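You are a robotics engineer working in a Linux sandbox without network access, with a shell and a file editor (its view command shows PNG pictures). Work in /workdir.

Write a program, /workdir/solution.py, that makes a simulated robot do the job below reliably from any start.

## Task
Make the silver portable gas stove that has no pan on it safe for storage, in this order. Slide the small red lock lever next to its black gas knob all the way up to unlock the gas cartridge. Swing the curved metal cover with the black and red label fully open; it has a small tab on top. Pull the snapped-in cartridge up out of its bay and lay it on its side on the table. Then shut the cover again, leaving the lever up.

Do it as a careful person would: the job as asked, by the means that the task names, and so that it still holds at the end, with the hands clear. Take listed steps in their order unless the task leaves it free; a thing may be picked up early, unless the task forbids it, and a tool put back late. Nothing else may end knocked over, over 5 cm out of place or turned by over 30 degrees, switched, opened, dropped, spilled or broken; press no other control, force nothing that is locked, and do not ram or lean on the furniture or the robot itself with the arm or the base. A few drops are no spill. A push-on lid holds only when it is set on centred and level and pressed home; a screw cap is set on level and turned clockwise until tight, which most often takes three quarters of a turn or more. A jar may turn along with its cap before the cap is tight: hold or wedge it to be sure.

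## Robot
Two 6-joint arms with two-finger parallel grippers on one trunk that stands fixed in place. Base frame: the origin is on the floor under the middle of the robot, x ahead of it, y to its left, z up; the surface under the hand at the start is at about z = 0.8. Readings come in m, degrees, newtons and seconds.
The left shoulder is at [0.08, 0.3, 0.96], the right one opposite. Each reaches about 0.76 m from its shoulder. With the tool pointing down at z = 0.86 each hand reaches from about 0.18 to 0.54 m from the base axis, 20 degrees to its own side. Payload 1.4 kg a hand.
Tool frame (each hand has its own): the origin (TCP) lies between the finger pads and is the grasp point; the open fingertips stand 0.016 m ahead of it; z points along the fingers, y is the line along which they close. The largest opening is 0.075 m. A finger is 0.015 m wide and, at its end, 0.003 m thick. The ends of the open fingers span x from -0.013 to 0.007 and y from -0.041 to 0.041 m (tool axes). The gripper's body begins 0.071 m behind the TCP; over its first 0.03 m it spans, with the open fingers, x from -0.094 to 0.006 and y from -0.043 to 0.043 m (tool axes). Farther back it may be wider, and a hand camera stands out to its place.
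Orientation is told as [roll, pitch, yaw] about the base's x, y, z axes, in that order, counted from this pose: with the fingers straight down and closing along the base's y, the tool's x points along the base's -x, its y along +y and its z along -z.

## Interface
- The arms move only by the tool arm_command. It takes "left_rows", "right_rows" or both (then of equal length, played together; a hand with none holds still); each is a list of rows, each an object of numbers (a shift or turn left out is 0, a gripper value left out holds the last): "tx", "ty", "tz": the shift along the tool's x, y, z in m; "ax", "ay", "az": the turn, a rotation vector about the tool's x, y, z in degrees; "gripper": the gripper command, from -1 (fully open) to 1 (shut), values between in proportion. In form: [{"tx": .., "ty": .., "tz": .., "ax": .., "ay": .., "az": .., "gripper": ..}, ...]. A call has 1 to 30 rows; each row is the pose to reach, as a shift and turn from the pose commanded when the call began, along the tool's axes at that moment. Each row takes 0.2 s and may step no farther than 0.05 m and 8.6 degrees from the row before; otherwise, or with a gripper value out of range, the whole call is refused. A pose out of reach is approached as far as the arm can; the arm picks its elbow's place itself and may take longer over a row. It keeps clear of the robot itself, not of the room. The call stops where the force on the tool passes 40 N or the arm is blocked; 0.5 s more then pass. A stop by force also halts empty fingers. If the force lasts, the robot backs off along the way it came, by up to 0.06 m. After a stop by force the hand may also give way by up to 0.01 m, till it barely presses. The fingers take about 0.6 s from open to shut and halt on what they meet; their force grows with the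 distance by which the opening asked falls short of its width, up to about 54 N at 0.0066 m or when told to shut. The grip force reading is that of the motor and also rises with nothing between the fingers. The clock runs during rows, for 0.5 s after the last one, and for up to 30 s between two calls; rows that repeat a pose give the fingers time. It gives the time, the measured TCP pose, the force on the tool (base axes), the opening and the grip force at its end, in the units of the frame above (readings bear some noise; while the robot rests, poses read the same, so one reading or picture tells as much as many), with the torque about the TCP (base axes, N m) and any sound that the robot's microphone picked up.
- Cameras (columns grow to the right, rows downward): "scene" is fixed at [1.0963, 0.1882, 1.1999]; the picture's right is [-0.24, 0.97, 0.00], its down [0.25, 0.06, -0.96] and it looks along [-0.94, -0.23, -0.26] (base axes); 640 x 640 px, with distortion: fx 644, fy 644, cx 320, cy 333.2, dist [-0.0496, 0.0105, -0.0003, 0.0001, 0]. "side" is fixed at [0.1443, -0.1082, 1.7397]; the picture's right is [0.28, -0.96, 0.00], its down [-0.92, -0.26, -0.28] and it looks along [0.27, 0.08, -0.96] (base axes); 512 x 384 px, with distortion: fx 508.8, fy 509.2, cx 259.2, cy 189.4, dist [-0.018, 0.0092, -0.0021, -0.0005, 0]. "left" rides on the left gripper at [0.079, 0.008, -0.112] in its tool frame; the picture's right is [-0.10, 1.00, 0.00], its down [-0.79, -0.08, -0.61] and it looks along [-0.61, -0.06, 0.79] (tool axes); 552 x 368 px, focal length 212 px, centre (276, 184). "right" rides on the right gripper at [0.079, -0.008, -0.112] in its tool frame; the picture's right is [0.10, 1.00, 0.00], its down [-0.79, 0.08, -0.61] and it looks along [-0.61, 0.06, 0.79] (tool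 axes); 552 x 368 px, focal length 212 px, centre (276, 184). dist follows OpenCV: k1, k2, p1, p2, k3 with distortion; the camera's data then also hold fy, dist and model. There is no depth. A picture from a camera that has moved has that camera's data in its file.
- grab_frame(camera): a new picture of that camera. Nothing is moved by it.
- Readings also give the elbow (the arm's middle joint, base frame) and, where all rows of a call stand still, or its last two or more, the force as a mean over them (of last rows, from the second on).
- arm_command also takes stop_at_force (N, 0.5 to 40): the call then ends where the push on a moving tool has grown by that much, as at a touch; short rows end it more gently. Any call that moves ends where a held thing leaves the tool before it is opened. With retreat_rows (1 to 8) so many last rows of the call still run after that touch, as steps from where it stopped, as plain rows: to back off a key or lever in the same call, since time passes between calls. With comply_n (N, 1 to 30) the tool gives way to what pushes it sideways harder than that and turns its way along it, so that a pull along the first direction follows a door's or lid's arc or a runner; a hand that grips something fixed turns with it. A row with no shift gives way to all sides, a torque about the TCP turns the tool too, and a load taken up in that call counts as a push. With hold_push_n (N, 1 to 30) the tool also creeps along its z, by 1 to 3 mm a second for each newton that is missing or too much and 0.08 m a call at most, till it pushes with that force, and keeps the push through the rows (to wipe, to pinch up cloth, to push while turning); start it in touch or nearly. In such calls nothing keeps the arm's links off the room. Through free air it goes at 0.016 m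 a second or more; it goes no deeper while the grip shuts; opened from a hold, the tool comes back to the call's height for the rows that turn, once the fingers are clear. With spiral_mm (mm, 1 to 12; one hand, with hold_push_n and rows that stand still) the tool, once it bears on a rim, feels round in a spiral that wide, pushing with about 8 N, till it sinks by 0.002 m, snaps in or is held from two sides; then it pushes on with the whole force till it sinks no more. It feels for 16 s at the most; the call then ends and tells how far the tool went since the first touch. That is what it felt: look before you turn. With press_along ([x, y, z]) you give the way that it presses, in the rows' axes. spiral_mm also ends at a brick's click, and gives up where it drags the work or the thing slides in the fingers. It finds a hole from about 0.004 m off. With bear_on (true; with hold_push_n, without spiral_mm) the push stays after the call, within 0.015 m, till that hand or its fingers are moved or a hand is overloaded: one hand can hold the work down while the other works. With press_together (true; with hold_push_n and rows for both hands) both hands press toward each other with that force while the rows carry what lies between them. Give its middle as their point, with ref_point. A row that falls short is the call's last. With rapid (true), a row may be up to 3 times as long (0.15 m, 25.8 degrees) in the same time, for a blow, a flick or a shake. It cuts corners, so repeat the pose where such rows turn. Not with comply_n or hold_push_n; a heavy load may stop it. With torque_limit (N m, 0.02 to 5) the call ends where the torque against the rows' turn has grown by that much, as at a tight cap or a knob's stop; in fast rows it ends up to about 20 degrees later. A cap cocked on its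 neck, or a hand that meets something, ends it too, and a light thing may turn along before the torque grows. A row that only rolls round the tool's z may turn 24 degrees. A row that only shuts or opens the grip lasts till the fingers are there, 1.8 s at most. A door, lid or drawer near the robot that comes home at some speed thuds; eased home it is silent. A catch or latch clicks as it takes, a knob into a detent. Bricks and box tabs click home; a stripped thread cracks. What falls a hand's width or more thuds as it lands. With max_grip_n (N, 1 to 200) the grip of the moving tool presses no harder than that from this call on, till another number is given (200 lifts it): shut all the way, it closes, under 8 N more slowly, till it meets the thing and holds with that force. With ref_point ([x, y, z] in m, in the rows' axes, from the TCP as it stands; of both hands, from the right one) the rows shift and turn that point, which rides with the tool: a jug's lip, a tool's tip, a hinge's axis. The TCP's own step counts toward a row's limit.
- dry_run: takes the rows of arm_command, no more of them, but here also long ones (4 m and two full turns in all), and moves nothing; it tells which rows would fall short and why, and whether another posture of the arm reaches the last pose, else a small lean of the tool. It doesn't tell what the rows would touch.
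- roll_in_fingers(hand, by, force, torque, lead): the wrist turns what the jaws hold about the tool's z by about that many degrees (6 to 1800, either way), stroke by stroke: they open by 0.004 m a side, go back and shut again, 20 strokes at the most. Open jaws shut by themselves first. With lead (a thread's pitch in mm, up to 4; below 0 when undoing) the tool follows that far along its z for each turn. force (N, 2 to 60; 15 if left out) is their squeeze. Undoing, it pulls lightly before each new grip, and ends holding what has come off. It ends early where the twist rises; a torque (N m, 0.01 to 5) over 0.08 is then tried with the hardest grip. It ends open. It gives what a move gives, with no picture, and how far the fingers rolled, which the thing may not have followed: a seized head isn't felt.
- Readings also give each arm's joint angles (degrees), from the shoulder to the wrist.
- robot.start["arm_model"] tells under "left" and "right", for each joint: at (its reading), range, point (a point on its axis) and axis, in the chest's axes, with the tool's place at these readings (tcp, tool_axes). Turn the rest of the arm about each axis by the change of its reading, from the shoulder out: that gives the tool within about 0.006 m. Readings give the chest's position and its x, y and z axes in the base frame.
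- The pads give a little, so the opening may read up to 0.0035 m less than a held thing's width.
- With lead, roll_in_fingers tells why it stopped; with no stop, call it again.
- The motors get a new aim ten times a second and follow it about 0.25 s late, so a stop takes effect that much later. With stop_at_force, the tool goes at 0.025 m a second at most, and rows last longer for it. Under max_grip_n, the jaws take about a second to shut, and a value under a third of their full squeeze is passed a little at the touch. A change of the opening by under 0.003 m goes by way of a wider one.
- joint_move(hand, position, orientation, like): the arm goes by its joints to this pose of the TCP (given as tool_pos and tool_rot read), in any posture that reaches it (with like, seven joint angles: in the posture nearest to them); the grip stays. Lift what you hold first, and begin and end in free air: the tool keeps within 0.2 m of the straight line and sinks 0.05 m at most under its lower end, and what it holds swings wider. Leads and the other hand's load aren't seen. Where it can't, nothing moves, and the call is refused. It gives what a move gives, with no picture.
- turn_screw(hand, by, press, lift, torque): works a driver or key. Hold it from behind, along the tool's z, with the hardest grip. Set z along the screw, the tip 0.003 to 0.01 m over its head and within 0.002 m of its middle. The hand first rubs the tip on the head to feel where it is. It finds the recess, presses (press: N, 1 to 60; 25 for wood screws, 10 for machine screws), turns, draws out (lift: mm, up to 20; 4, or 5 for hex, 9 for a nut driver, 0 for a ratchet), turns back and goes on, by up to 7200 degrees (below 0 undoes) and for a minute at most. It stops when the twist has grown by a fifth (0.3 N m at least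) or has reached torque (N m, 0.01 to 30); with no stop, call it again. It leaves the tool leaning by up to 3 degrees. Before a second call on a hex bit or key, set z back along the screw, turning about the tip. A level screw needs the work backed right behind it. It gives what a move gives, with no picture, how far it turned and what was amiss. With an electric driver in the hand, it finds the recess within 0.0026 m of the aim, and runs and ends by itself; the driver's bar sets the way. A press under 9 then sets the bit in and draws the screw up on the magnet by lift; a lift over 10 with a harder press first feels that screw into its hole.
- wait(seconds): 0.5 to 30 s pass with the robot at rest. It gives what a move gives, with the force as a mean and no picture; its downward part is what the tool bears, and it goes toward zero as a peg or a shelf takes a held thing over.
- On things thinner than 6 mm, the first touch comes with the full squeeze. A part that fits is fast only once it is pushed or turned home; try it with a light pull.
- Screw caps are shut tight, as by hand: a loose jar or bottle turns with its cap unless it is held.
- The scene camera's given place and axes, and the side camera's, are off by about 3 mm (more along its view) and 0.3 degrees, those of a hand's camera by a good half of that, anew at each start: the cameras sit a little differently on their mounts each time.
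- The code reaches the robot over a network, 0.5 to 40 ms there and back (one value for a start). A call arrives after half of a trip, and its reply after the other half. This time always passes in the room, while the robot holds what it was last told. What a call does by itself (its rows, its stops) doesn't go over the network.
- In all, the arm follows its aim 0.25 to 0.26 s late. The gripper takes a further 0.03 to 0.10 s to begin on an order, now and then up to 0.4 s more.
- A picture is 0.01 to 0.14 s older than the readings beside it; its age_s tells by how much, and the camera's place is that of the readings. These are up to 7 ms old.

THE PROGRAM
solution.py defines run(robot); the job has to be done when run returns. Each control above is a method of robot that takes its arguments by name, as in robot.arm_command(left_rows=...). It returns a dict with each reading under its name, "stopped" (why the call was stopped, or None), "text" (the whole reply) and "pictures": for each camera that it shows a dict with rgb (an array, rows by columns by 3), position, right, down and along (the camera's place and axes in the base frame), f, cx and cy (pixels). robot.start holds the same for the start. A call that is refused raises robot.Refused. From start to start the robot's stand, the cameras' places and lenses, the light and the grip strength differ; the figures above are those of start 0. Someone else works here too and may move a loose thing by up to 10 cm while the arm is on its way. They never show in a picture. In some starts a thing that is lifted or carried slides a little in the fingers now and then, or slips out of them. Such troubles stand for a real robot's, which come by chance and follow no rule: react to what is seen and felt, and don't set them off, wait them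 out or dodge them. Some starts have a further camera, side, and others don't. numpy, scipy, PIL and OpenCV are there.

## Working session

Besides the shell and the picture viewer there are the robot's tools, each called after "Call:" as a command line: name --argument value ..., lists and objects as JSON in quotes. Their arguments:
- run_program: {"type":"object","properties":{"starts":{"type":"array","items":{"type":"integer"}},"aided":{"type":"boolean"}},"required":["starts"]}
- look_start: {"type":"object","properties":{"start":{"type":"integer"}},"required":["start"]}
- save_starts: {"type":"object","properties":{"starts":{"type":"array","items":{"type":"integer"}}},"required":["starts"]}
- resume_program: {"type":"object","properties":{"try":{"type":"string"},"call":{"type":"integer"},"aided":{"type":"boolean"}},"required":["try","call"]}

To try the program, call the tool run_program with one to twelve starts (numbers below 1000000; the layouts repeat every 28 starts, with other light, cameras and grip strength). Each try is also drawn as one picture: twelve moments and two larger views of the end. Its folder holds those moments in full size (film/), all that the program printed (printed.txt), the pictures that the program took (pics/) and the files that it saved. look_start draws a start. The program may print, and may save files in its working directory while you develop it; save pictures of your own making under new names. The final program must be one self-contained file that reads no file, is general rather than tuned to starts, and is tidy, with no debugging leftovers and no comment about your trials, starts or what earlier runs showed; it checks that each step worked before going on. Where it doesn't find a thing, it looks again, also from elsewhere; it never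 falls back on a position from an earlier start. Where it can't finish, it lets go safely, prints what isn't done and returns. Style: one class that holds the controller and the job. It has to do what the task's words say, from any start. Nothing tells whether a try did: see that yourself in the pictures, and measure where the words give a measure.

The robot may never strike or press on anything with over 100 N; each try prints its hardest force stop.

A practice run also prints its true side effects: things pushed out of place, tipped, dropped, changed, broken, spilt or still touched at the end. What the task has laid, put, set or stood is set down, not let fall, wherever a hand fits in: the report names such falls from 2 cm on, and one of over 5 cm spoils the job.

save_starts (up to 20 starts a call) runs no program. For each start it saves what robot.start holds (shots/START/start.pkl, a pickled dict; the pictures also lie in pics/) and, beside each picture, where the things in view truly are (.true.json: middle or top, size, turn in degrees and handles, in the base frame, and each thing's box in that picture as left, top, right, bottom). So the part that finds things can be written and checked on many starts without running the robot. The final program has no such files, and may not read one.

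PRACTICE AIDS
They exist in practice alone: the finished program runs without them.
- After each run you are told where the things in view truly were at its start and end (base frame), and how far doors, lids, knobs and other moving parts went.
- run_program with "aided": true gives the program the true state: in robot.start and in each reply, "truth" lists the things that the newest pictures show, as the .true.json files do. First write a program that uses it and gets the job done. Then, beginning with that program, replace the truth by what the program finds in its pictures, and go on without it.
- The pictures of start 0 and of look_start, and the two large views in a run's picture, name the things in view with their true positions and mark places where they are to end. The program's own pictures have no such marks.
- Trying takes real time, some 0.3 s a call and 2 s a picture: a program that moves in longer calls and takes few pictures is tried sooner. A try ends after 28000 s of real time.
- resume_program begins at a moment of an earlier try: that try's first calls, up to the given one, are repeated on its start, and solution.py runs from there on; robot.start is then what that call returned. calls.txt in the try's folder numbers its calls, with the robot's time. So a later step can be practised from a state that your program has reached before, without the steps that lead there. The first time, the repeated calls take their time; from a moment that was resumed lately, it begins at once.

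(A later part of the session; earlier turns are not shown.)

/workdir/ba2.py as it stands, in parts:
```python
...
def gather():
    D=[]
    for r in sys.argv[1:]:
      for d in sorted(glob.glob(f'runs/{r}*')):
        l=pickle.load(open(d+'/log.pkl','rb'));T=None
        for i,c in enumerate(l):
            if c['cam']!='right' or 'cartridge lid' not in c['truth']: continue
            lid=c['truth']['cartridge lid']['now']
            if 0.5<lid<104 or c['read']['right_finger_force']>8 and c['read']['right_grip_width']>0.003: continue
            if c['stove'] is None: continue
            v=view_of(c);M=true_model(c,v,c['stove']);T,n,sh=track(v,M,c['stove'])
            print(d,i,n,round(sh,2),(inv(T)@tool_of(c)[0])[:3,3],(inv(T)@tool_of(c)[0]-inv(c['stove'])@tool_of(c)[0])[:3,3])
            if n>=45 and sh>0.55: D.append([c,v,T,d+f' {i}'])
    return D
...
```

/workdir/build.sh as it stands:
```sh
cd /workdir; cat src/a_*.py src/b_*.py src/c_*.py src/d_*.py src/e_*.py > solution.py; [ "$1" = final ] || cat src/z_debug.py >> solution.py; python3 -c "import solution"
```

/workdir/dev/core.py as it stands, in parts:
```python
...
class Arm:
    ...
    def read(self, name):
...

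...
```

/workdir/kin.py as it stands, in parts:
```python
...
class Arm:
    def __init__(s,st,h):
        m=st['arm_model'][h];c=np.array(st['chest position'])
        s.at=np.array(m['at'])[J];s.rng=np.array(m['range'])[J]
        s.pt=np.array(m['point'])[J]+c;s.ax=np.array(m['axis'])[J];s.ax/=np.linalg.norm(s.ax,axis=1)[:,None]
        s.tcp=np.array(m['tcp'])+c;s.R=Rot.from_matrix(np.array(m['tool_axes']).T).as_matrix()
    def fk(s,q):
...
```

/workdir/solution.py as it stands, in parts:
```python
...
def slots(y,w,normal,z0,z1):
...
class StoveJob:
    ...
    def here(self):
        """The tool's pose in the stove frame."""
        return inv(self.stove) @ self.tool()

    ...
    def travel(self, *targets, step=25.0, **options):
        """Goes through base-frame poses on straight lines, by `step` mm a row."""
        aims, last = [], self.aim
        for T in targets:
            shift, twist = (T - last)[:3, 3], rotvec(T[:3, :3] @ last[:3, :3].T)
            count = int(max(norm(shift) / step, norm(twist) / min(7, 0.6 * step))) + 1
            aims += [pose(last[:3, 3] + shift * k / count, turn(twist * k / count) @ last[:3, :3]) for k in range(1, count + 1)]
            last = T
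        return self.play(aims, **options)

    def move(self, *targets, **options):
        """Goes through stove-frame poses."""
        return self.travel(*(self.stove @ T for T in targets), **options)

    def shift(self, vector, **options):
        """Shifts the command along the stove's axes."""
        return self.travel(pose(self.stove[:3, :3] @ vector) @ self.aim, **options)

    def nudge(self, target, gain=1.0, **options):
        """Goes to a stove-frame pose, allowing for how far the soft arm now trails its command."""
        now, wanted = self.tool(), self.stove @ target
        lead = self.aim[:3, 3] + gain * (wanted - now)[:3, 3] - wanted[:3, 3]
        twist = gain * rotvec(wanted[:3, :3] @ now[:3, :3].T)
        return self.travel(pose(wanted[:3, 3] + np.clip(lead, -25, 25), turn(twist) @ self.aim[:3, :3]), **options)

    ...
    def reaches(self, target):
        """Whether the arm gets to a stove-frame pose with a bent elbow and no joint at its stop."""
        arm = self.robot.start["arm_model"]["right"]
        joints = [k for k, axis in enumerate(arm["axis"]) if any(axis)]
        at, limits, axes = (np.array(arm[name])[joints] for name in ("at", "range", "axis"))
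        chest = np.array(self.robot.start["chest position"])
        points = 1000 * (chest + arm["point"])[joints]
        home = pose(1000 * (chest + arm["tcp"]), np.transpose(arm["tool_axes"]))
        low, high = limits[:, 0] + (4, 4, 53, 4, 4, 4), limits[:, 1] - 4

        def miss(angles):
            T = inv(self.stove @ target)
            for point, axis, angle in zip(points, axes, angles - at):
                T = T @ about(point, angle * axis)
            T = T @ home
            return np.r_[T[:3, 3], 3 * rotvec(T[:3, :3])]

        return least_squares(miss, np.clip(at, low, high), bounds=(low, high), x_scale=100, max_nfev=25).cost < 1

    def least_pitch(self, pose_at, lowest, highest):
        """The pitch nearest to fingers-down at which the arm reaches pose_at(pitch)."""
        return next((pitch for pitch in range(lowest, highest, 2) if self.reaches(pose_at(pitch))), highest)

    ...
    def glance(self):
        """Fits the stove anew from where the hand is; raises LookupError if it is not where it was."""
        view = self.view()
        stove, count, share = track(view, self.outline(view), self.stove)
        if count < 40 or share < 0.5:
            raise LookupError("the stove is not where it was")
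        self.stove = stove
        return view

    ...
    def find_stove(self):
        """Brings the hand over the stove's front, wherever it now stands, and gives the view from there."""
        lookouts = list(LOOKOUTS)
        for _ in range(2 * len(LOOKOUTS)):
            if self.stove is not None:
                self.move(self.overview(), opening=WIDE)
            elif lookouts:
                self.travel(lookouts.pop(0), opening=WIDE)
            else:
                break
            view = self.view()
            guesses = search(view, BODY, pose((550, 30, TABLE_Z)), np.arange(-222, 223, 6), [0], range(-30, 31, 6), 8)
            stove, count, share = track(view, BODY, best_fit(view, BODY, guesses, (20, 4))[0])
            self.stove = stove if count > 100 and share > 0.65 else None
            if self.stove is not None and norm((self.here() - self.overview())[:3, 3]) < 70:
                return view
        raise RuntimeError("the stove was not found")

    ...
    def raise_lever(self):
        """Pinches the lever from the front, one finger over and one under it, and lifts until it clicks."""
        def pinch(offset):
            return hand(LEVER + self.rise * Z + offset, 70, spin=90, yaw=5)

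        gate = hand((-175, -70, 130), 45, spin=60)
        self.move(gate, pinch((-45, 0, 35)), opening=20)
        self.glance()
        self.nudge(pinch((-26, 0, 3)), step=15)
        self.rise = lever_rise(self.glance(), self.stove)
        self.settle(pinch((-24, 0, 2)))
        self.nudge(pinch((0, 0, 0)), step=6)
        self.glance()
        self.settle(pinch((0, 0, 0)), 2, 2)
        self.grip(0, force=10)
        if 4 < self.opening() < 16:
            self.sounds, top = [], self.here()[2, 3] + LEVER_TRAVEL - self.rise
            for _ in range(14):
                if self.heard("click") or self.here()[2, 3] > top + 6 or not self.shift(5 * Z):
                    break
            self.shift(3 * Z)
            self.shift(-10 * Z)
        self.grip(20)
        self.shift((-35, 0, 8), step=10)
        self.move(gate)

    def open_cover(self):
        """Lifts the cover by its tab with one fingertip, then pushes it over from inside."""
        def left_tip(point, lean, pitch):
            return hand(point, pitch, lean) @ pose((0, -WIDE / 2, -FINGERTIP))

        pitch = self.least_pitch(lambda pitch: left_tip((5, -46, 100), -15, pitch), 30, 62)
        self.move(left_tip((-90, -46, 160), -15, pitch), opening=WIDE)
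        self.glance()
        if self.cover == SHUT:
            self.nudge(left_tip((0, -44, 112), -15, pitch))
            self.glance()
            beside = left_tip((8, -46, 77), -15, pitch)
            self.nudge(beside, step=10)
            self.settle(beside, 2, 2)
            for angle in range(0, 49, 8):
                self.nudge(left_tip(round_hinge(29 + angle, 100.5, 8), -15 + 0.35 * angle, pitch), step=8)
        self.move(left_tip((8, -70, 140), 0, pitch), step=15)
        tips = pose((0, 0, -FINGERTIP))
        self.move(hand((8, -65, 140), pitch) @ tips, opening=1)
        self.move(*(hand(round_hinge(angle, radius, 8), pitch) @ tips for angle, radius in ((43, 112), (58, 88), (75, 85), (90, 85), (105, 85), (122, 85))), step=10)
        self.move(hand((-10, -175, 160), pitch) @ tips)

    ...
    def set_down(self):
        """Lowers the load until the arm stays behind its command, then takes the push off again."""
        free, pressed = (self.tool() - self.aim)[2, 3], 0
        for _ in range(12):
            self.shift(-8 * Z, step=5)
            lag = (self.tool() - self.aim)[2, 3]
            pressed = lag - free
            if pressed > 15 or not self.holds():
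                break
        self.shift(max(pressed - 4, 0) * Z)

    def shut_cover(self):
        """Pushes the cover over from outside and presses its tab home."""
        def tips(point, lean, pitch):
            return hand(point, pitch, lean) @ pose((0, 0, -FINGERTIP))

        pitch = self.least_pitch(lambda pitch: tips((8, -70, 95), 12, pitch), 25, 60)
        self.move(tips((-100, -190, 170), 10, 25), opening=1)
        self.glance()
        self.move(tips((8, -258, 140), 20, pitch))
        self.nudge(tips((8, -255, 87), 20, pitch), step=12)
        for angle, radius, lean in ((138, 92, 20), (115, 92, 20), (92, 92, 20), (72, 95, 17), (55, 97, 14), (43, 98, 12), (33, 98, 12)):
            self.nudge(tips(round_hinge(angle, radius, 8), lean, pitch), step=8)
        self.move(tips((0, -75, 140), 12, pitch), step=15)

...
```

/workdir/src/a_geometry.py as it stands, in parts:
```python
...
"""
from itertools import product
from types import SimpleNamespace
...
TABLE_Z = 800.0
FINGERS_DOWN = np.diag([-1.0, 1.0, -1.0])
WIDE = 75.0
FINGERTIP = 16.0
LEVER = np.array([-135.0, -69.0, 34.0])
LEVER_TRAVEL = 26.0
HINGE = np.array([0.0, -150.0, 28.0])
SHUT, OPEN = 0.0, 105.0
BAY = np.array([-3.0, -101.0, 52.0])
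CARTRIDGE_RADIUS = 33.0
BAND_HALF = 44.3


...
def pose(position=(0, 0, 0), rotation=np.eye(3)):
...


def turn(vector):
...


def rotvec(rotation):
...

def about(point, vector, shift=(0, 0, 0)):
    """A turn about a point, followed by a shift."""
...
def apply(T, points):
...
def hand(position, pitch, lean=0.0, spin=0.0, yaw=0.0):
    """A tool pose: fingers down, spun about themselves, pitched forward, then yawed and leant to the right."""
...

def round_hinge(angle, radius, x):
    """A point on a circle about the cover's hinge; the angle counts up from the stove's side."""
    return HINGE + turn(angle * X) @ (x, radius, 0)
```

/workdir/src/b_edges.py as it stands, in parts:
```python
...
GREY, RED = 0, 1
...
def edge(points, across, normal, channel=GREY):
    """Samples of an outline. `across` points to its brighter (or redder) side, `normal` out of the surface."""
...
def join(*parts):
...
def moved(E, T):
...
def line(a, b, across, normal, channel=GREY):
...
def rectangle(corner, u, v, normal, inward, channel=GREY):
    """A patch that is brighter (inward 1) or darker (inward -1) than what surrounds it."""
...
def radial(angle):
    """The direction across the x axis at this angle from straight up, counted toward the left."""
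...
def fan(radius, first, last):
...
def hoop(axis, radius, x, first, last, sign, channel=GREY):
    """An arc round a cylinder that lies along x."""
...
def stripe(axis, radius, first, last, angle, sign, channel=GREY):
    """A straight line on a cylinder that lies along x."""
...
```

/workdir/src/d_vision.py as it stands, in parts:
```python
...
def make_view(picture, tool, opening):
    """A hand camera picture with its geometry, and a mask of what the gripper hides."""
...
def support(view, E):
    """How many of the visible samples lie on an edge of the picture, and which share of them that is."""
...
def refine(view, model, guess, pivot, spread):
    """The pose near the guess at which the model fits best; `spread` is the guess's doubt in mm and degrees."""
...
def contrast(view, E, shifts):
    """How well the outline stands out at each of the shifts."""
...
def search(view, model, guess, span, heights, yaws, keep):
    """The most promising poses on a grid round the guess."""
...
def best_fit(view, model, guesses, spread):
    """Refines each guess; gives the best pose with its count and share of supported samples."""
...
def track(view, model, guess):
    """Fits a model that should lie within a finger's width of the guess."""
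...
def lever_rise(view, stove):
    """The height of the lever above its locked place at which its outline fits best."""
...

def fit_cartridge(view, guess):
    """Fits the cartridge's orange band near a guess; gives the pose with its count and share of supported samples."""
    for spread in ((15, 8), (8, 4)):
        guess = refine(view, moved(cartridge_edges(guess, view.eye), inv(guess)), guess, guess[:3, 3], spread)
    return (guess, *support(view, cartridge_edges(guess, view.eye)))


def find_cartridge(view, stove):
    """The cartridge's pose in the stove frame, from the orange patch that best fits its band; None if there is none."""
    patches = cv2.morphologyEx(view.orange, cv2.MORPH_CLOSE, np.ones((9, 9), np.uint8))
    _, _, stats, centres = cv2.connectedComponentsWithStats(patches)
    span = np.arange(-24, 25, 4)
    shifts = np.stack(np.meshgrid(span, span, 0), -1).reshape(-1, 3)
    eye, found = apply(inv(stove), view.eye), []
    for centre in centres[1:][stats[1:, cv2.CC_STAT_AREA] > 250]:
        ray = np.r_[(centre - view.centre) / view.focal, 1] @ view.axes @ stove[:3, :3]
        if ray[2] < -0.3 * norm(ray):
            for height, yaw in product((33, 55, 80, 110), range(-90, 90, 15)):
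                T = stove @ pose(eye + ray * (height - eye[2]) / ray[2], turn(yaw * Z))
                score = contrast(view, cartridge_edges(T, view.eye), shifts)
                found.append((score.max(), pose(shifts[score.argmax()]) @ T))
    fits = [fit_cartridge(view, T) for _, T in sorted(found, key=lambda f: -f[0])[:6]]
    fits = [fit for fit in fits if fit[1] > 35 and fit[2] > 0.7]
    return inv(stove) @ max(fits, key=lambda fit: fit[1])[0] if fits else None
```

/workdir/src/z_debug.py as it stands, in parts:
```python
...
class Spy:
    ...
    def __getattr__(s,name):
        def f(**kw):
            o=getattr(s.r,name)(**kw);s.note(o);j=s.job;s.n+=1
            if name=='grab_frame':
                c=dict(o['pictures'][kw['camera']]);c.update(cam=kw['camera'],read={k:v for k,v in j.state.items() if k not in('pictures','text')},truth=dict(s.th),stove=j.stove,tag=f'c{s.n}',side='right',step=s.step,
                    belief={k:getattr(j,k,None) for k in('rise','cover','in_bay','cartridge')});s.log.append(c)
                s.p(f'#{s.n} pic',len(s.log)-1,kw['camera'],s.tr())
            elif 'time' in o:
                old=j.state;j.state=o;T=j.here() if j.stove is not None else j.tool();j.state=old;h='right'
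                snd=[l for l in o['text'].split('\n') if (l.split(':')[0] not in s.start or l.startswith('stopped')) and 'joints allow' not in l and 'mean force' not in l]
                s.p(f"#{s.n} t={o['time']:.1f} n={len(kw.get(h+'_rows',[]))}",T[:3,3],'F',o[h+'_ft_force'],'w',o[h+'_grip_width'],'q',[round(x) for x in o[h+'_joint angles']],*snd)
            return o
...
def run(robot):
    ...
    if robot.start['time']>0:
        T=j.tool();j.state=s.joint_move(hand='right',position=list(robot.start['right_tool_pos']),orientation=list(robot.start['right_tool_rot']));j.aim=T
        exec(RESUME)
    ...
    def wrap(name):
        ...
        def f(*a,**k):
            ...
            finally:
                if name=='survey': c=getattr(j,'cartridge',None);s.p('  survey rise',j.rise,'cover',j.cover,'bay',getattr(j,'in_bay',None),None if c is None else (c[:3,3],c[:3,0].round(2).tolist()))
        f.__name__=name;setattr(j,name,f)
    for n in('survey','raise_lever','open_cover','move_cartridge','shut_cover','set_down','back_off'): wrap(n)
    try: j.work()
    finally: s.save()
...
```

View /workdir/view/ov.png

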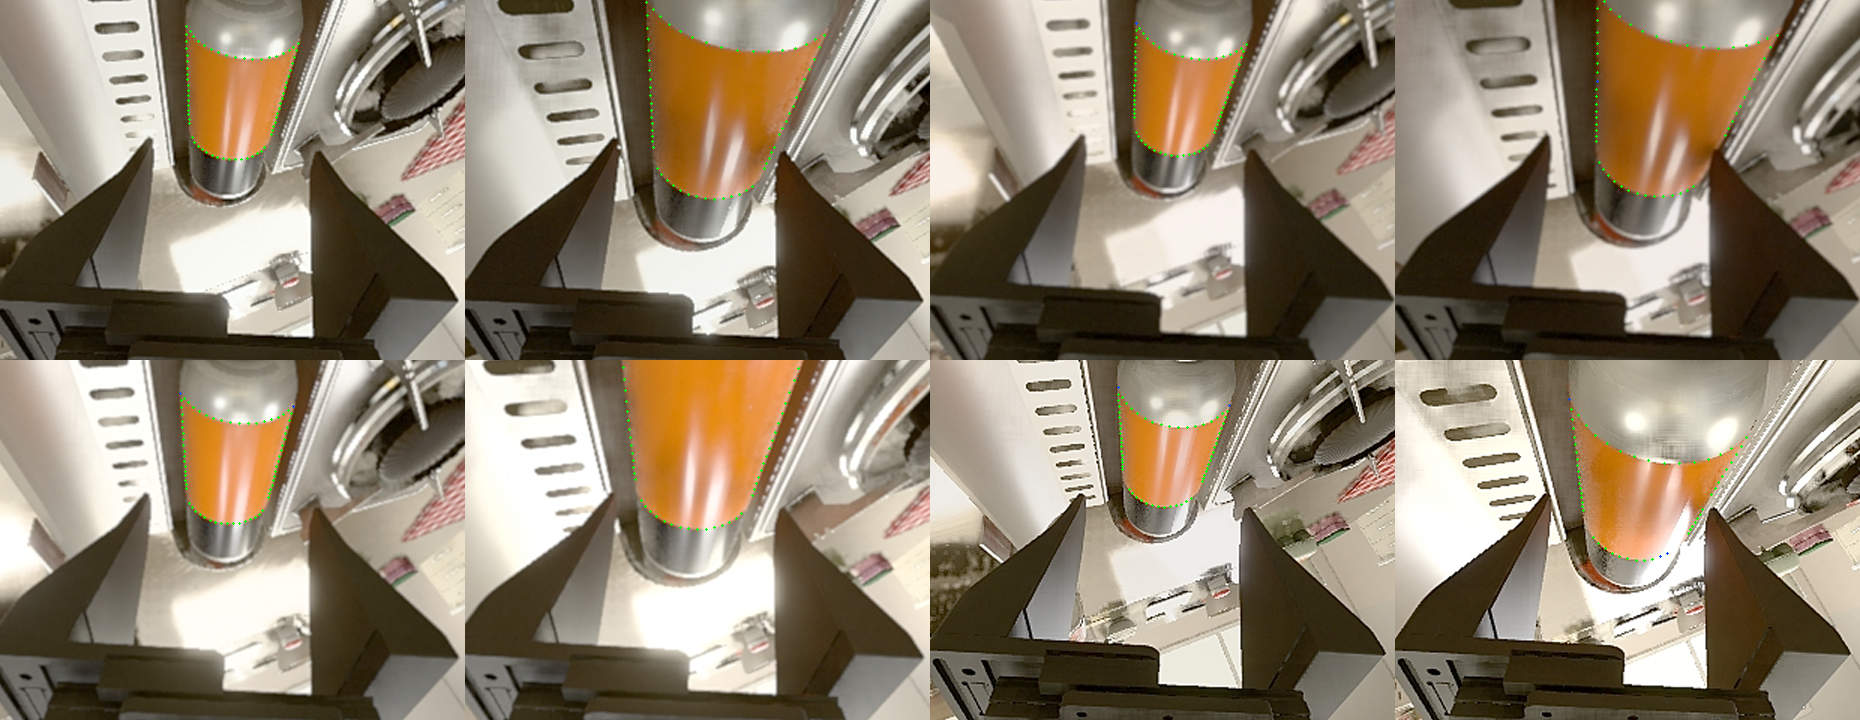

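```bash
cd /workdir && mkdir -p dev/old && cp src/*.py dev/old/ && cat > src/c_model.py <<'E'
def body_edges():
    """The front panel with its dark plate, the burner's rim, and the black housing with its two white marks."""
    rim, housing = fan(37.4, 0, 360)[:, ::-1], fan(47, -88, 60)
    return join(rectangle((-112.3, -42.2, 31.4), 149.2 * Y, 25.5 * Z, -X, -1),
                line((-112.3, -45, 16.4), (-112.3, 135, 16.4), Z, -X),
                line((-112.3, -50, 66.1), (-112.3, 140, 66.1), Z, -X),
                line((-112.3, -54.9, 38), (-112.3, -54.9, 64), Y, -X),
                edge((0.7, 44.5, 82.8) + 38.1 * rim, rim, Z),
                edge((-112.8, -101.3, 39) + 48.4 * housing, housing, -X),
                line((-112.8, -147, 19), (-112.8, -147, 42), -Y, -X),
                rectangle((-138.1, -107.6, 53.6), 2.6 * Y, 10.7 * Z, -X, 1),
                rectangle((-112.8, -107, 66.7), 1.7 * Y, 4.3 * Z, -X, 1))


def slot_edges(y, low, high, normal):
    """The row of air slots in the shut cover's side."""
    return join(*(line((x + 3.5 * side, y, low), (x + 3.5 * side, y, high), side * X, normal)
                  for x in -72.1 + 18.7 * np.arange(10) for side in (-1, 1)))


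def shut_cover_edges():
    """The cover from outside: its front end, its black and red label, its tab and its slots."""
    curve = np.array([0, -101.5, 39.1]), 50.4
    front, back, left, middle, right = -70.1, 97.6, 39.9, -11.7, -43.7
    parts = [hoop(*curve, -96.1, -62, 55, 1), hoop(*curve, front, middle, left, -1), hoop(*curve, back, middle, left, 1),
             stripe(*curve, front, -20, left, 1), stripe(*curve, 45, back, left, 1), stripe(*curve, -19, 46.6, right, -1),
             rectangle((-15.8, -76.2, 85.1), 40.5 * X, 18.7 * Y, Z, 1), slot_edges(-145.4, 35, 49, -Y)]
    for first, last in ((front, -19), (46.6, back)):
        parts += [hoop(*curve, first, right, middle, 1, RED), hoop(*curve, last, right, middle, -1, RED),
                  stripe(*curve, first, last, middle, -1, RED), stripe(*curve, first, last, right, 1, RED)]
    return join(*parts)


def open_cover_edges():
    """The slots from inside, and the edge of the bay that the cover has bared."""
    return join(moved(slot_edges(-150.7, 40, 52, Y), about(HINGE, OPEN * X)),
                line((-95, -54.8, 66.1), (100, -54.8, 66.1), Y, Z))


def lever_edges(rise, eye):
    """The silhouette of the red lever, a flat box, as seen from `eye`."""
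    middle, half = np.array([-123.3, -69.45, 32.85 + rise]), np.array([8.8, 9.25, 2.65])
    parts = []
    for axis, count in enumerate((6, 6, 2)):
        u, v, w = np.roll(np.eye(3), -axis, 0)
        for a, b in product((-v, v), (-w, w)):
            centre = middle + half * (a + b)
            if ((eye - centre) @ a > 0) != ((eye - centre) @ b > 0):
                parts.append(edge(centre + np.linspace(-0.6, 0.6, count)[:, None] * half * u, -a - b, eye - centre, RED))
    return join(*parts)


def cartridge_edges(place, eye):
    """In the cartridge's own frame: the outline of its orange band as seen from `eye` when it lies at `place`."""
    _, y, z = apply(inv(place), eye)
    middle, half = np.degrees(np.arctan2(y, z)), np.degrees(np.arccos(CARTRIDGE_RADIUS / max(np.hypot(y, z), 40)))
    parts = []
    for side in (-1, 1):
        flank = CARTRIDGE_RADIUS * radial(middle + side * half)
        parts += [hoop(np.zeros(3), CARTRIDGE_RADIUS, 43.8 * side, middle - half, middle + half, -side, RED),
                  line(flank - 42 * X, flank + 42 * X, -flank, radial(middle), RED)]
    return join(*parts)


E
python3 - <<'E'
import numpy as np
from types import SimpleNamespace
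def load(d):
    g={}
    for f in('a_geometry','b_edges','c_model'): exec(open(f'{d}/{f}.py').read(),g)
    return SimpleNamespace(**g)
a,b=load('dev/old'),load('src')
eye=np.array([-250.,-120,260])
for n,args in(('body_edges',()),('shut_cover_edges',()),('open_cover_edges',()),('lever_edges',(10,eye)),('cartridge_edges',(np.eye(4),eye))):
    A,B=getattr(a,n)(*args),getattr(b,n)(*args)
    f=lambda E:np.c_[E['point'],E['across']/np.linalg.norm(E['across'],axis=1,keepdims=True),E['normal'],E['channel']]
    d=np.linalg.norm(f(A)[:,None]-f(B)[None],axis=2)
    print(n,len(A),len(B),d.min(0).max(),d.min(1).max())
E
python3 - <<'E'
s=open('/workdir/src/d_vision.py').read()
i=s.index('def fit_cartridge')
s=s[:i]+'''def find_cartridge(view, stove):
    """The cartridge's pose in the stove frame, from the orange patch that best fits its band; None if there is none."""
    patches = cv2.morphologyEx(view.orange, cv2.MORPH_CLOSE, np.ones((9, 9), np.uint8))
    _, _, stats, centres = cv2.connectedComponentsWithStats(patches)
    span = np.arange(-24, 25, 4)
    shifts = np.stack(np.meshgrid(span, span, 0), -1).reshape(-1, 3)
    eye, guesses = apply(inv(stove), view.eye), []
    for centre in centres[1:][stats[1:, cv2.CC_STAT_AREA] > 250]:
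        ray = np.r_[(centre - view.centre) / view.focal, 1] @ view.axes @ stove[:3, :3]
        if ray[2] < -0.3 * norm(ray):
            for height, yaw in product((33, 55, 80, 110), range(-90, 90, 15)):
                T = stove @ pose(eye + ray * (height - eye[2]) / ray[2], turn(yaw * Z))
                score = contrast(view, moved(cartridge_edges(T, view.eye), T), shifts)
                guesses.append((score.max(), pose(shifts[score.argmax()]) @ T))
    found, most = None, 35
    for _, T in sorted(guesses, key=lambda guess: -guess[0])[:6]:
        for spread in ((15, 8), (8, 4)):
            T = refine(view, cartridge_edges(T, view.eye), T, T[:3, 3], spread)
        count, share = support(view, moved(cartridge_edges(T, view.eye), T))
        if count > most and share > 0.7:
            found, most = inv(stove) @ T, count
    return found


'''
open('/workdir/src/d_vision.py','w').write(s)
s=open('/workdir/src/a_geometry.py').read()
s=s.replace("""BAY = np.array([-3.0, -101.0, 52.0])
CARTRIDGE_RADIUS = 33.0
BAND_HALF = 44.3
""","""BAY_Y = -101.0
CARTRIDGE_RADIUS = 33.0
LAYING_PLACE = np.array([0.0, -330.0, CARTRIDGE_RADIUS])
""")
open('/workdir/src/a_geometry.py','w').write(s)
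E
cat > src/e_job.py <<'E'
# ---------------------------------------------------------------- the robot and its job

BODY = body_edges()
COVER = {SHUT: shut_cover_edges(), OPEN: open_cover_edges(), None: BODY[:0]}
STOVE_LOOKOUTS = (hand((400, -90, 1025), 17), hand((330, -60, 1030), 28, yaw=15), hand((400, -230, 1030), 20),
                  hand((440, -20, 990), 35), hand((300, -150, 1040), 12))
CARTRIDGE_LOOKOUTS = ((-90, -110, 210), (-110, -300, 210), (-150, -470, 210), (-190, -200, 220), (-150, -20, 210))
TRIES = 5


class StoveJob:
    """A step is broken off by LookupError (a thing has moved) or InterruptedError (the robot stopped a move)."""

    def __init__(self, robot):
        self.robot = robot
        self.state = robot.start
        self.aim = self.tool()
        self.sounds = []
        self.stove = None
        self.rise = 0.0
        self.cover = SHUT
        self.cartridge = None
        self.laid = False

    # ------------------------------------------------------------ moving

    def tool(self):
        R = Rotation.from_euler("xyz", self.state["right_tool_rot"], degrees=True).as_matrix()
        return pose(1000 * np.array(self.state["right_tool_pos"]), R @ FINGERS_DOWN)

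    def here(self):
        """The tool's pose in the stove frame."""
        return inv(self.stove) @ self.tool()

    def opening(self):
        return 1000 * self.state["right_grip_width"]

    def holds_cartridge(self):
        return -11 < self.opening() - 2 * CARTRIDGE_RADIUS < 5

    def heard(self, sound):
        return any(sound in text for text in self.sounds)

    def play(self, aims, opening=None, **options):
        """Sends base-frame poses as rows."""
        for first in range(0, len(aims), 30):
            rows = []
            for T in aims[first:first + 30]:
                step = inv(self.aim) @ T
                values = np.r_[step[:3, 3] / 1000, rotvec(step[:3, :3])].tolist()
                rows.append(dict(zip(("tx", "ty", "tz", "ax", "ay", "az"), values)))
                if opening is not None:
                    rows[-1]["gripper"] = 1 - 2 * opening / WIDE
            self.state = self.robot.arm_command(right_rows=rows, **options)
            self.sounds += [text for text in self.state["text"].splitlines() if text.startswith("heard")]
            self.aim = self.tool() if self.state["stopped"] else T
            if self.state["stopped"]:
                raise InterruptedError(self.state["stopped"])

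    def travel(self, *targets, step=25.0, **options):
        """Goes through base-frame poses on straight lines, by `step` mm a row."""
        aims, last = [], self.aim
        for T in targets:
            shift, twist = (T - last)[:3, 3], rotvec(T[:3, :3] @ last[:3, :3].T)
            count = int(max(norm(shift) / step, norm(twist) / min(7, 0.6 * step))) + 1
            aims += [pose(last[:3, 3] + shift * part, turn(twist * part) @ last[:3, :3])
                     for part in np.arange(1, count + 1) / count]
            last = T
        self.play(aims, **options)

    def move(self, *targets, **options):
        """Goes through stove-frame poses."""
        self.travel(*(self.stove @ T for T in targets), **options)

    def shift(self, vector, **options):
        """Shifts the command along the stove's axes."""
        self.travel(pose(self.stove[:3, :3] @ vector) @ self.aim, **options)

    def nudge(self, target, gain=1.0, **options):
        """Goes to a stove-frame pose, allowing for how far the soft arm now trails its command."""
        now, wanted = self.tool(), self.stove @ target
        lead = self.aim[:3, 3] + gain * (wanted - now)[:3, 3] - wanted[:3, 3]
        twist = gain * rotvec(wanted[:3, :3] @ now[:3, :3].T)
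        self.travel(pose(wanted[:3, 3] + np.clip(lead, -25, 25), turn(twist) @ self.aim[:3, :3]), **options)

    def settle(self, target, tolerance=1.5, tries=3):
        for _ in range(tries):
            if norm((self.here() - target)[:3, 3]) > tolerance:
                self.nudge(target, 0.8)

    def grip(self, opening, force=200):
        self.play([self.aim], opening=opening, max_grip_n=force)

    def set_down(self):
        """Lowers the load until the arm stays behind its command, then takes the push off again."""
        free, pressed = (self.tool() - self.aim)[2, 3], 0
        for _ in range(24):
            if pressed > 15 or not self.holds_cartridge():
                break
            self.shift(-8 * Z, step=5)
            pressed = (self.tool() - self.aim)[2, 3] - free
        self.shift(max(pressed - 4, 0) * Z)

    def let_go(self):
        """Loosens the grip, draws the hand back along its fingers and lifts it clear."""
        self.grip(min(self.opening() + 12, WIDE))
        back = self.aim @ pose(-35 * Z)
        self.travel(back, pose(60 * Z) @ back, step=12)

    def reaches(self, target):
        """Whether the arm gets to a stove-frame pose with a bent elbow and no joint at its stop."""
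        arm = self.robot.start["arm_model"]["right"]
        joints = [k for k, axis in enumerate(arm["axis"]) if any(axis)]
        at, limits, axes = (np.array(arm[name])[joints] for name in ("at", "range", "axis"))
        chest = np.array(self.robot.start["chest position"])
        points = 1000 * (chest + arm["point"])[joints]
        home = pose(1000 * (chest + arm["tcp"]), np.transpose(arm["tool_axes"]))
        low, high = limits[:, 0] + (4, 4, 53, 4, 4, 4), limits[:, 1] - 4

        def miss(angles):
            T = inv(self.stove @ target)
            for point, axis, angle in zip(points, axes, angles - at):
                T = T @ about(point, angle * axis)
            T = T @ home
            return np.r_[T[:3, 3], 3 * rotvec(T[:3, :3])]

        return least_squares(miss, np.clip(at, low, high), bounds=(low, high), x_scale=100, max_nfev=25).cost < 1

    def least_pitch(self, pose_at, lowest, highest):
        """The pitch nearest to fingers-down at which the arm reaches pose_at(pitch)."""
        return next((pitch for pitch in range(lowest, highest, 2) if self.reaches(pose_at(pitch))), highest)

    def hand_at(self, place, lowest, highest, lean=0):
        return hand(place, self.least_pitch(lambda pitch: hand(place, pitch, lean), lowest, highest), lean)

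    # ------------------------------------------------------------ looking

    def view(self):
        return make_view(self.robot.grab_frame(camera="right")["pictures"]["right"], self.tool(), self.opening())

    def refit_stove(self):
        """Fits the stove anew from where the hand is, and gives the view."""
        view = self.view()
        outline = join(BODY, COVER[self.cover], lever_edges(self.rise, apply(inv(self.stove), view.eye)))
        stove, count, share = track(view, outline, self.stove)
        if count < 40 or share < 0.5:
            raise LookupError("the stove is not where it was")
        self.stove = stove
        return view

    def refit_cartridge(self):
        view, guess = self.view(), self.stove @ self.cartridge
        place, count, share = track(view, cartridge_edges(guess, view.eye), guess)
        if count < 30 or share < 0.7:
            raise LookupError("the cartridge is not where it was")
        self.cartridge = inv(self.stove) @ place

    def find_stove(self):
        """Brings the hand over the stove's front, wherever it now stands, and gives the view from there."""
        front, lookouts = (-150, -135, 215), list(STOVE_LOOKOUTS)
        for _ in range(2 * len(STOVE_LOOKOUTS)):
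            if self.stove is not None:
                self.move(self.hand_at(front, 15, 45), opening=WIDE)
            elif lookouts:
                self.travel(lookouts.pop(0), opening=WIDE)
            else:
                break
            view = self.view()
            guesses = search(view, BODY, pose((550, 30, TABLE_Z)), np.arange(-222, 223, 6), [0], range(-30, 31, 6), 8)
            stove, count, share = track(view, BODY, best_fit(view, BODY, guesses, (20, 4))[0])
            self.stove = stove if count > 100 and share > 0.65 else None
            if self.stove is not None and norm(self.here()[:3, 3] - front) < 70:
                return view
        raise RuntimeError("the stove was not found")

    def survey(self):
        """Reads off the state of the cover and the lever, and where the cartridge is once it should be in sight."""
        view = self.find_stove()
        self.cover, best = None, 0.6
        for angle in (SHUT, OPEN):
            stove = refine(view, join(BODY, COVER[angle]), self.stove, view.tcp, (5, 1.5))
            share = min(support(view, moved(part, stove))[1] for part in (BODY, COVER[angle]))
            if share > best:
                self.cover, best, self.stove = angle, share, stove
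        self.rise = lever_rise(view, self.stove)
        self.cartridge = find_cartridge(view, self.stove)
        for place in CARTRIDGE_LOOKOUTS:
            if self.cartridge is None and (self.cover == OPEN or self.laid):
                self.move(self.hand_at(place, 10, 50))
                self.cartridge = find_cartridge(self.view(), self.stove)
        self.laid = self.laid and self.on_table()

    def on_table(self):
        return self.cartridge is not None and self.cartridge[2, 3] < CARTRIDGE_RADIUS + 10

    # ------------------------------------------------------------ the steps

    def raise_lever(self):
        """Pinches the lever from the front, one finger over and one under it, and lifts until it clicks."""
        def pinch(offset):
            return hand(LEVER + self.rise * Z + offset, 70, spin=90, yaw=5)

        gate = hand((-175, -70, 130), 45, spin=60)
        self.move(gate, pinch((-45, 0, 35)), opening=20)
        self.refit_stove()
        self.nudge(pinch((-26, 0, 3)), step=15)
        self.rise = lever_rise(self.refit_stove(), self.stove)
        self.settle(pinch((-24, 0, 2)))
        self.nudge(pinch((0, 0, 0)), step=6)
        self.refit_stove()
        self.settle(pinch((0, 0, 0)), 2, 2)
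        self.grip(0, force=10)
        if 4 < self.opening() < 16:
            self.sounds, top = [], self.here()[2, 3] + LEVER_TRAVEL - self.rise
            for _ in range(14):
                if self.heard("click") or self.here()[2, 3] > top + 6:
                    break
                self.shift(5 * Z)
            self.shift(3 * Z)
            self.shift(-10 * Z)
        self.grip(20)
        self.shift((-35, 0, 8), step=10)
        self.move(gate)

    def open_cover(self):
        """Lifts the cover by its tab with one fingertip, then pushes it over from inside."""
        def left_tip(point, lean, pitch):
            return hand(point, pitch, lean) @ pose((0, -WIDE / 2, -FINGERTIP))

        pitch = self.least_pitch(lambda pitch: left_tip((5, -46, 100), -15, pitch), 30, 62)
        self.move(left_tip((-90, -46, 160), -15, pitch), opening=WIDE)
        self.refit_stove()
        if self.cover == SHUT:
            self.nudge(left_tip((0, -44, 112), -15, pitch))
            self.refit_stove()
            beside = left_tip((8, -46, 77), -15, pitch)
            self.nudge(beside, step=10)
            self.settle(beside, 2, 2)
            for angle in range(0, 49, 8):
                self.nudge(left_tip(round_hinge(29 + angle, 100.5), -15 + 0.35 * angle, pitch), step=8)
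        self.move(left_tip((8, -70, 140), 0, pitch), step=15)
        self.move(tips((8, -65, 140), pitch), opening=1)
        arc = (43, 112), (58, 88), (75, 85), (90, 85), (105, 85), (122, 85)
        self.move(*(tips(round_hinge(angle, radius), pitch) for angle, radius in arc), step=10)
        self.move(tips((-10, -175, 160), pitch))

    def move_cartridge(self):
        """Pulls the cartridge out, carries it over the open cover and sets it down; also picks it up after a slip."""
        if self.cartridge is None:
            raise RuntimeError("the cartridge was not found")
        on_table, y = self.on_table(), self.cartridge[1, 3]
        lean = np.interp(y, (-330, -270), (0, 25)) if on_table else np.interp(y, (-170, -120, BAY_Y - 3), (-25, 8, 24))
        pitch = self.take_cartridge(lean, 0 if on_table else y - BAY_Y)
        if self.holds_cartridge() and self.pull_up():
            if not on_table:
                x, y, z = self.stove_point
                for place in ((x + 3, y, z + 45), (x + 3, y, z + 68)):
                    self.nudge(self.hand_at(place, pitch, pitch + 12, lean), step=10)
                self.nudge(self.hand_at((x - 35, min(y, BAY_Y - 30), 172), pitch, pitch + 12, lean), step=15)
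                self.nudge(self.hand_at((x - 35, -270, 172), pitch, pitch + 12, 10))
                self.move(hand(LAYING_PLACE + 102 * Z, pitch))
            self.move(hand(LAYING_PLACE + 35 * Z, pitch))
            self.set_down()
            self.laid = self.holds_cartridge()
        self.let_go()

    def take_cartridge(self, lean, toward_wall):
        """Grips the cartridge about its centre of mass, leaning clear of what is beside it; gives the hand's pitch."""
        def grasp(pitch, height=0, back=0):
            along = 17 - 2 * max(pitch - 24, 0) - back
            return self.cartridge @ hand(along * X + height * radial(-lean), pitch, lean) @ pose((0, -1, -2))

        pitch = self.least_pitch(lambda pitch: pose(15 * Z) @ grasp(pitch), 20, 50)
        self.move(grasp(pitch, 90, 50), opening=WIDE)
        self.refit_cartridge()
        self.nudge(grasp(pitch, 42), step=15)
        self.refit_cartridge()
        self.settle(grasp(pitch, 35), 2, 2)
        if toward_wall > 3:
            self.nudge(grasp(pitch, 19), step=8)
            self.cartridge[1, 3] -= toward_wall
            self.settle(pose(-4 * Y) @ grasp(pitch, 17), 2, 3)
            self.refit_cartridge()
        self.nudge(grasp(pitch, 15), step=8)
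        self.nudge(grasp(pitch), step=6)
        self.settle(grasp(pitch), 3, 1)
        self.grip(0)
        self.stove_point = self.here()[:3, 3]
        return pitch

    def pull_up(self):
        """Pulls by small steps until the cartridge comes, leading outward as the loaded arm bends inward."""
        self.sounds, slack, low = [], self.aim, self.here()[2, 3]
        for height in (25, 12, 12, 12, 12, 12):
            self.shift(height * np.array([0.22, 0.1, 1]), step=6.5)
            if self.heard("pop") or self.here()[2, 3] > low + 20:
                return True
        self.travel(slack, step=8)
        return False

    def shut_cover(self):
        """Pushes the cover over from outside and presses its tab home."""
        pitch = self.least_pitch(lambda pitch: tips((8, -70, 95), pitch, 12), 25, 60)
        self.move(tips((-100, -190, 170), 25, 10), opening=1)
        self.refit_stove()
        self.move(tips((8, -258, 140), pitch, 20))
        self.nudge(tips((8, -255, 87), pitch, 20), step=12)
        arc = (138, 92, 20), (115, 92, 20), (92, 92, 20), (72, 95, 17), (55, 97, 14), (43, 98, 12), (33, 98, 12)
        for angle, radius, lean in arc:
            self.nudge(tips(round_hinge(angle, radius), pitch, lean), step=8)
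        self.move(tips((0, -75, 140), pitch, 12), step=15)

    # ------------------------------------------------------------ the job

    def steps_left(self):
        """What is still to be done, in its order."""
        needed = {self.raise_lever: self.rise < LEVER_TRAVEL - 5,
                  self.open_cover: self.cover != OPEN and not self.on_table(),
                  self.move_cartridge: not self.laid,
                  self.shut_cover: self.cover != SHUT or not self.on_table()}
        return [step for step in needed if needed[step]]

    def break_off(self):
        """Sets down what the hand holds and gets clear."""
        with suppress(InterruptedError):
            if self.holds_cartridge():
                self.set_down()
        with suppress(InterruptedError):
            self.let_go()

    def work(self):
        """Looks, does the first step that is left, and looks again, until none is left."""
        tries = Counter()
        while max(tries.values(), default=0) <= TRIES:
            try:
                self.survey()
                if not self.steps_left():
                    return
                step = self.steps_left()[0]
                tries[step] += 1
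                if tries[step] <= TRIES:
                    step()
            except (LookupError, InterruptedError) as trouble:
                print(f"Looking again: {trouble}")
                tries["troubles"] += 1
                self.break_off()

    def run(self):
        try:
            self.work()
        except (RuntimeError, self.robot.Refused) as trouble:
            print(f"Giving up: {trouble}")
            self.break_off()
        left = [step.__name__.replace("_", " the ") for step in self.steps_left()]
        print("Not done: " + ", ".join(left) if left else "Done: lever up, cartridge on the table, cover shut.")


def run(robot):
    StoveJob(robot).run()
E
python3 - <<'E'
s=open('/workdir/src/a_geometry.py').read()
s=s.replace("from itertools","from collections import Counter\nfrom contextlib import suppress\nfrom itertools")
s=s.replace('''def round_hinge(angle, radius, x):
    """A point on a circle about the cover's hinge; the angle counts up from the stove's side."""
    return HINGE + turn(angle * X) @ (x, radius, 0)
''','''def tips(position, pitch, lean=0.0):
    """The tool pose that brings the shut fingertips to a position."""
    return hand(position, pitch, lean) @ pose(-FINGERTIP * Z)


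def round_hinge(angle, radius):
    """A point on a circle about the cover's hinge, level with its tab; the angle counts up from the stove's side."""
    return HINGE + turn(angle * X) @ (8, radius, 0)
''')
open('/workdir/src/a_geometry.py','w').write(s)
s=open('/workdir/src/z_debug.py').read()
s=s.replace("'move_cartridge','shut_cover','set_down','back_off')","'move_cartridge','shut_cover','set_down','break_off','pull_up')").replace("try: j.work()","try: j.run()")
s=s.replace("'bay',getattr(j,'in_bay',None)","'laid',j.laid").replace("('rise','cover','in_bay','cartridge')","('rise','cover','laid','cartridge')")
s=s.replace("f.__name__=name;setattr(j,name,f)","f.__name__=name;setattr(j,name,f)")
open('/workdir/src/z_debug.py','w').write(s)
E
sh build.sh; sed -n '64,69p' runs/014_start17/calls.txt
```

```text
body_edges 262 262 0.0 0.0
shut_cover_edges 232 232 0.0 0.0
open_cover_edges 83 83 0.0 0.0
lever_edges 28 28 1.4210854715202004e-14 1.4210854715202004e-14
cartridge_edges 78 78 0.0 0.0
64 79.3 s arm_command
65 80.5 s arm_command
66 82.6 s arm_command
67 85.4 s arm_command
68 85.4 s grab_frame
69 88.6 s arm_command
```

Call:
run_program --starts '[17,18]' --aided true

```text
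start 17: the program ran to its end; ended at 110 s after 90 calls; force stops 0; side effects: none; picture: runs/016_start17/film.png
truly, at the start (base frame, m): spare gas stove lock lever middle [0.376, -0.017, 0.832], slid to 0.026 (shut 0.0, open 0.026); spare gas stove cartridge lid middle [0.506, -0.06, 0.873], turned to -0.0 degrees (shut 0.0, open 105.0); spare gas stove middle [0.5, 0.052, 0.849], turned -90.0 degrees; spare gas stove gas knob middle [0.377, -0.054, 0.847], turned to -0.0 degrees (shut 0.0, open -150.0); gas cartridge middle [0.51, -0.049, 0.852], turned -90.0 degrees; steel bowl middle [0.64, -0.595, 0.83], turned 90.0 degrees; tea towel middle [0.75, 0.518, 0.803], its own corners [[0.934, 0.435, 0.801], [0.932, 0.439, 0.803], [0.926, 0.437, 0.804], [0.921, 0.436, 0.806]], 27% lying open
truly, at the end (base frame, m): spare gas stove lock lever middle [0.376, -0.016, 0.858], slid to 0.0002 (shut 0.0, open 0.026); spare gas stove cartridge lid middle [0.506, -0.06, 0.873], turned to -0.0 degrees (shut 0.0, open 105.0); spare gas stove middle [0.5, 0.052, 0.849], turned -90.0 degrees; spare gas stove gas knob middle [0.377, -0.053, 0.847], turned to -0.0 degrees (shut 0.0, open -150.0); gas cartridge middle [0.477, -0.299, 0.832], turned -90.0 degrees; tea towel middle [0.75, 0.518, 0.803], its own corners [[0.934, 0.435, 0.801], [0.932, 0.439, 0.803], [0.926, 0.437, 0.804], [0.921, 0.436, 0.806]], 27% lying open
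truly, parts that move: spare gas stove lock lever slides from 0 (shut) to 26 (open) mm: 26 at the start, -0 to 26 on the way, 0.2 at the end; spare gas stove cartridge lid turns from 0 (shut) to 105 (open) degrees: -0 at the start, -0 to 105 on the way, -0 at the end; spare gas stove gas knob turns from 0 (shut) to -150 (open) degrees: -0 at the start, -0 to -0 on the way, -0 at the end
Done: lever up, cartridge on the table, cover shut.

start 18: the program ran to its end; ended at 108 s after 89 calls; force stops 0; side effects: none; picture: runs/016_start18/film.png
truly, at the start (base frame, m): spare gas stove lock lever middle [0.426, -0.017, 0.832], slid to 0.026 (shut 0.0, open 0.026); spare gas stove cartridge lid middle [0.556, -0.06, 0.873], turned to -0.0 degrees (shut 0.0, open 105.0); spare gas stove middle [0.55, 0.052, 0.849], turned -90.0 degrees; spare gas stove gas knob middle [0.427, -0.054, 0.847], turned to -0.0 degrees (shut 0.0, open -150.0); gas cartridge middle [0.56, -0.049, 0.852], turned -90.0 degrees; steel bowl middle [0.69, -0.595, 0.83], turned 90.0 degrees
truly, at the end (base frame, m): spare gas stove lock lever middle [0.426, -0.017, 0.858], slid to 0.0 (shut 0.0, open 0.026); spare gas stove cartridge lid middle [0.556, -0.061, 0.873], turned to -0.0 degrees (shut 0.0, open 105.0); spare gas stove middle [0.55, 0.052, 0.849], turned -90.0 degrees; spare gas stove gas knob middle [0.426, -0.054, 0.847], turned to -0.0 degrees (shut 0.0, open -150.0); gas cartridge middle [0.534, -0.269, 0.833], turned -90.0 degrees
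truly, parts that move: spare gas stove lock lever slides from 0 (shut) to 26 (open) mm: 26 at the start, -0 to 26 on the way, 0 at the end; spare gas stove cartridge lid turns from 0 (shut) to 105 (open) degrees: -0 at the start, -0 to 105 on the way, -0 at the end; spare gas stove gas knob turns from 0 (shut) to -150 (open) degrees: -0 at the start, -0 to -0 on the way, -0 at the end
Done: lever up, cartridge on the table, cover shut.
```

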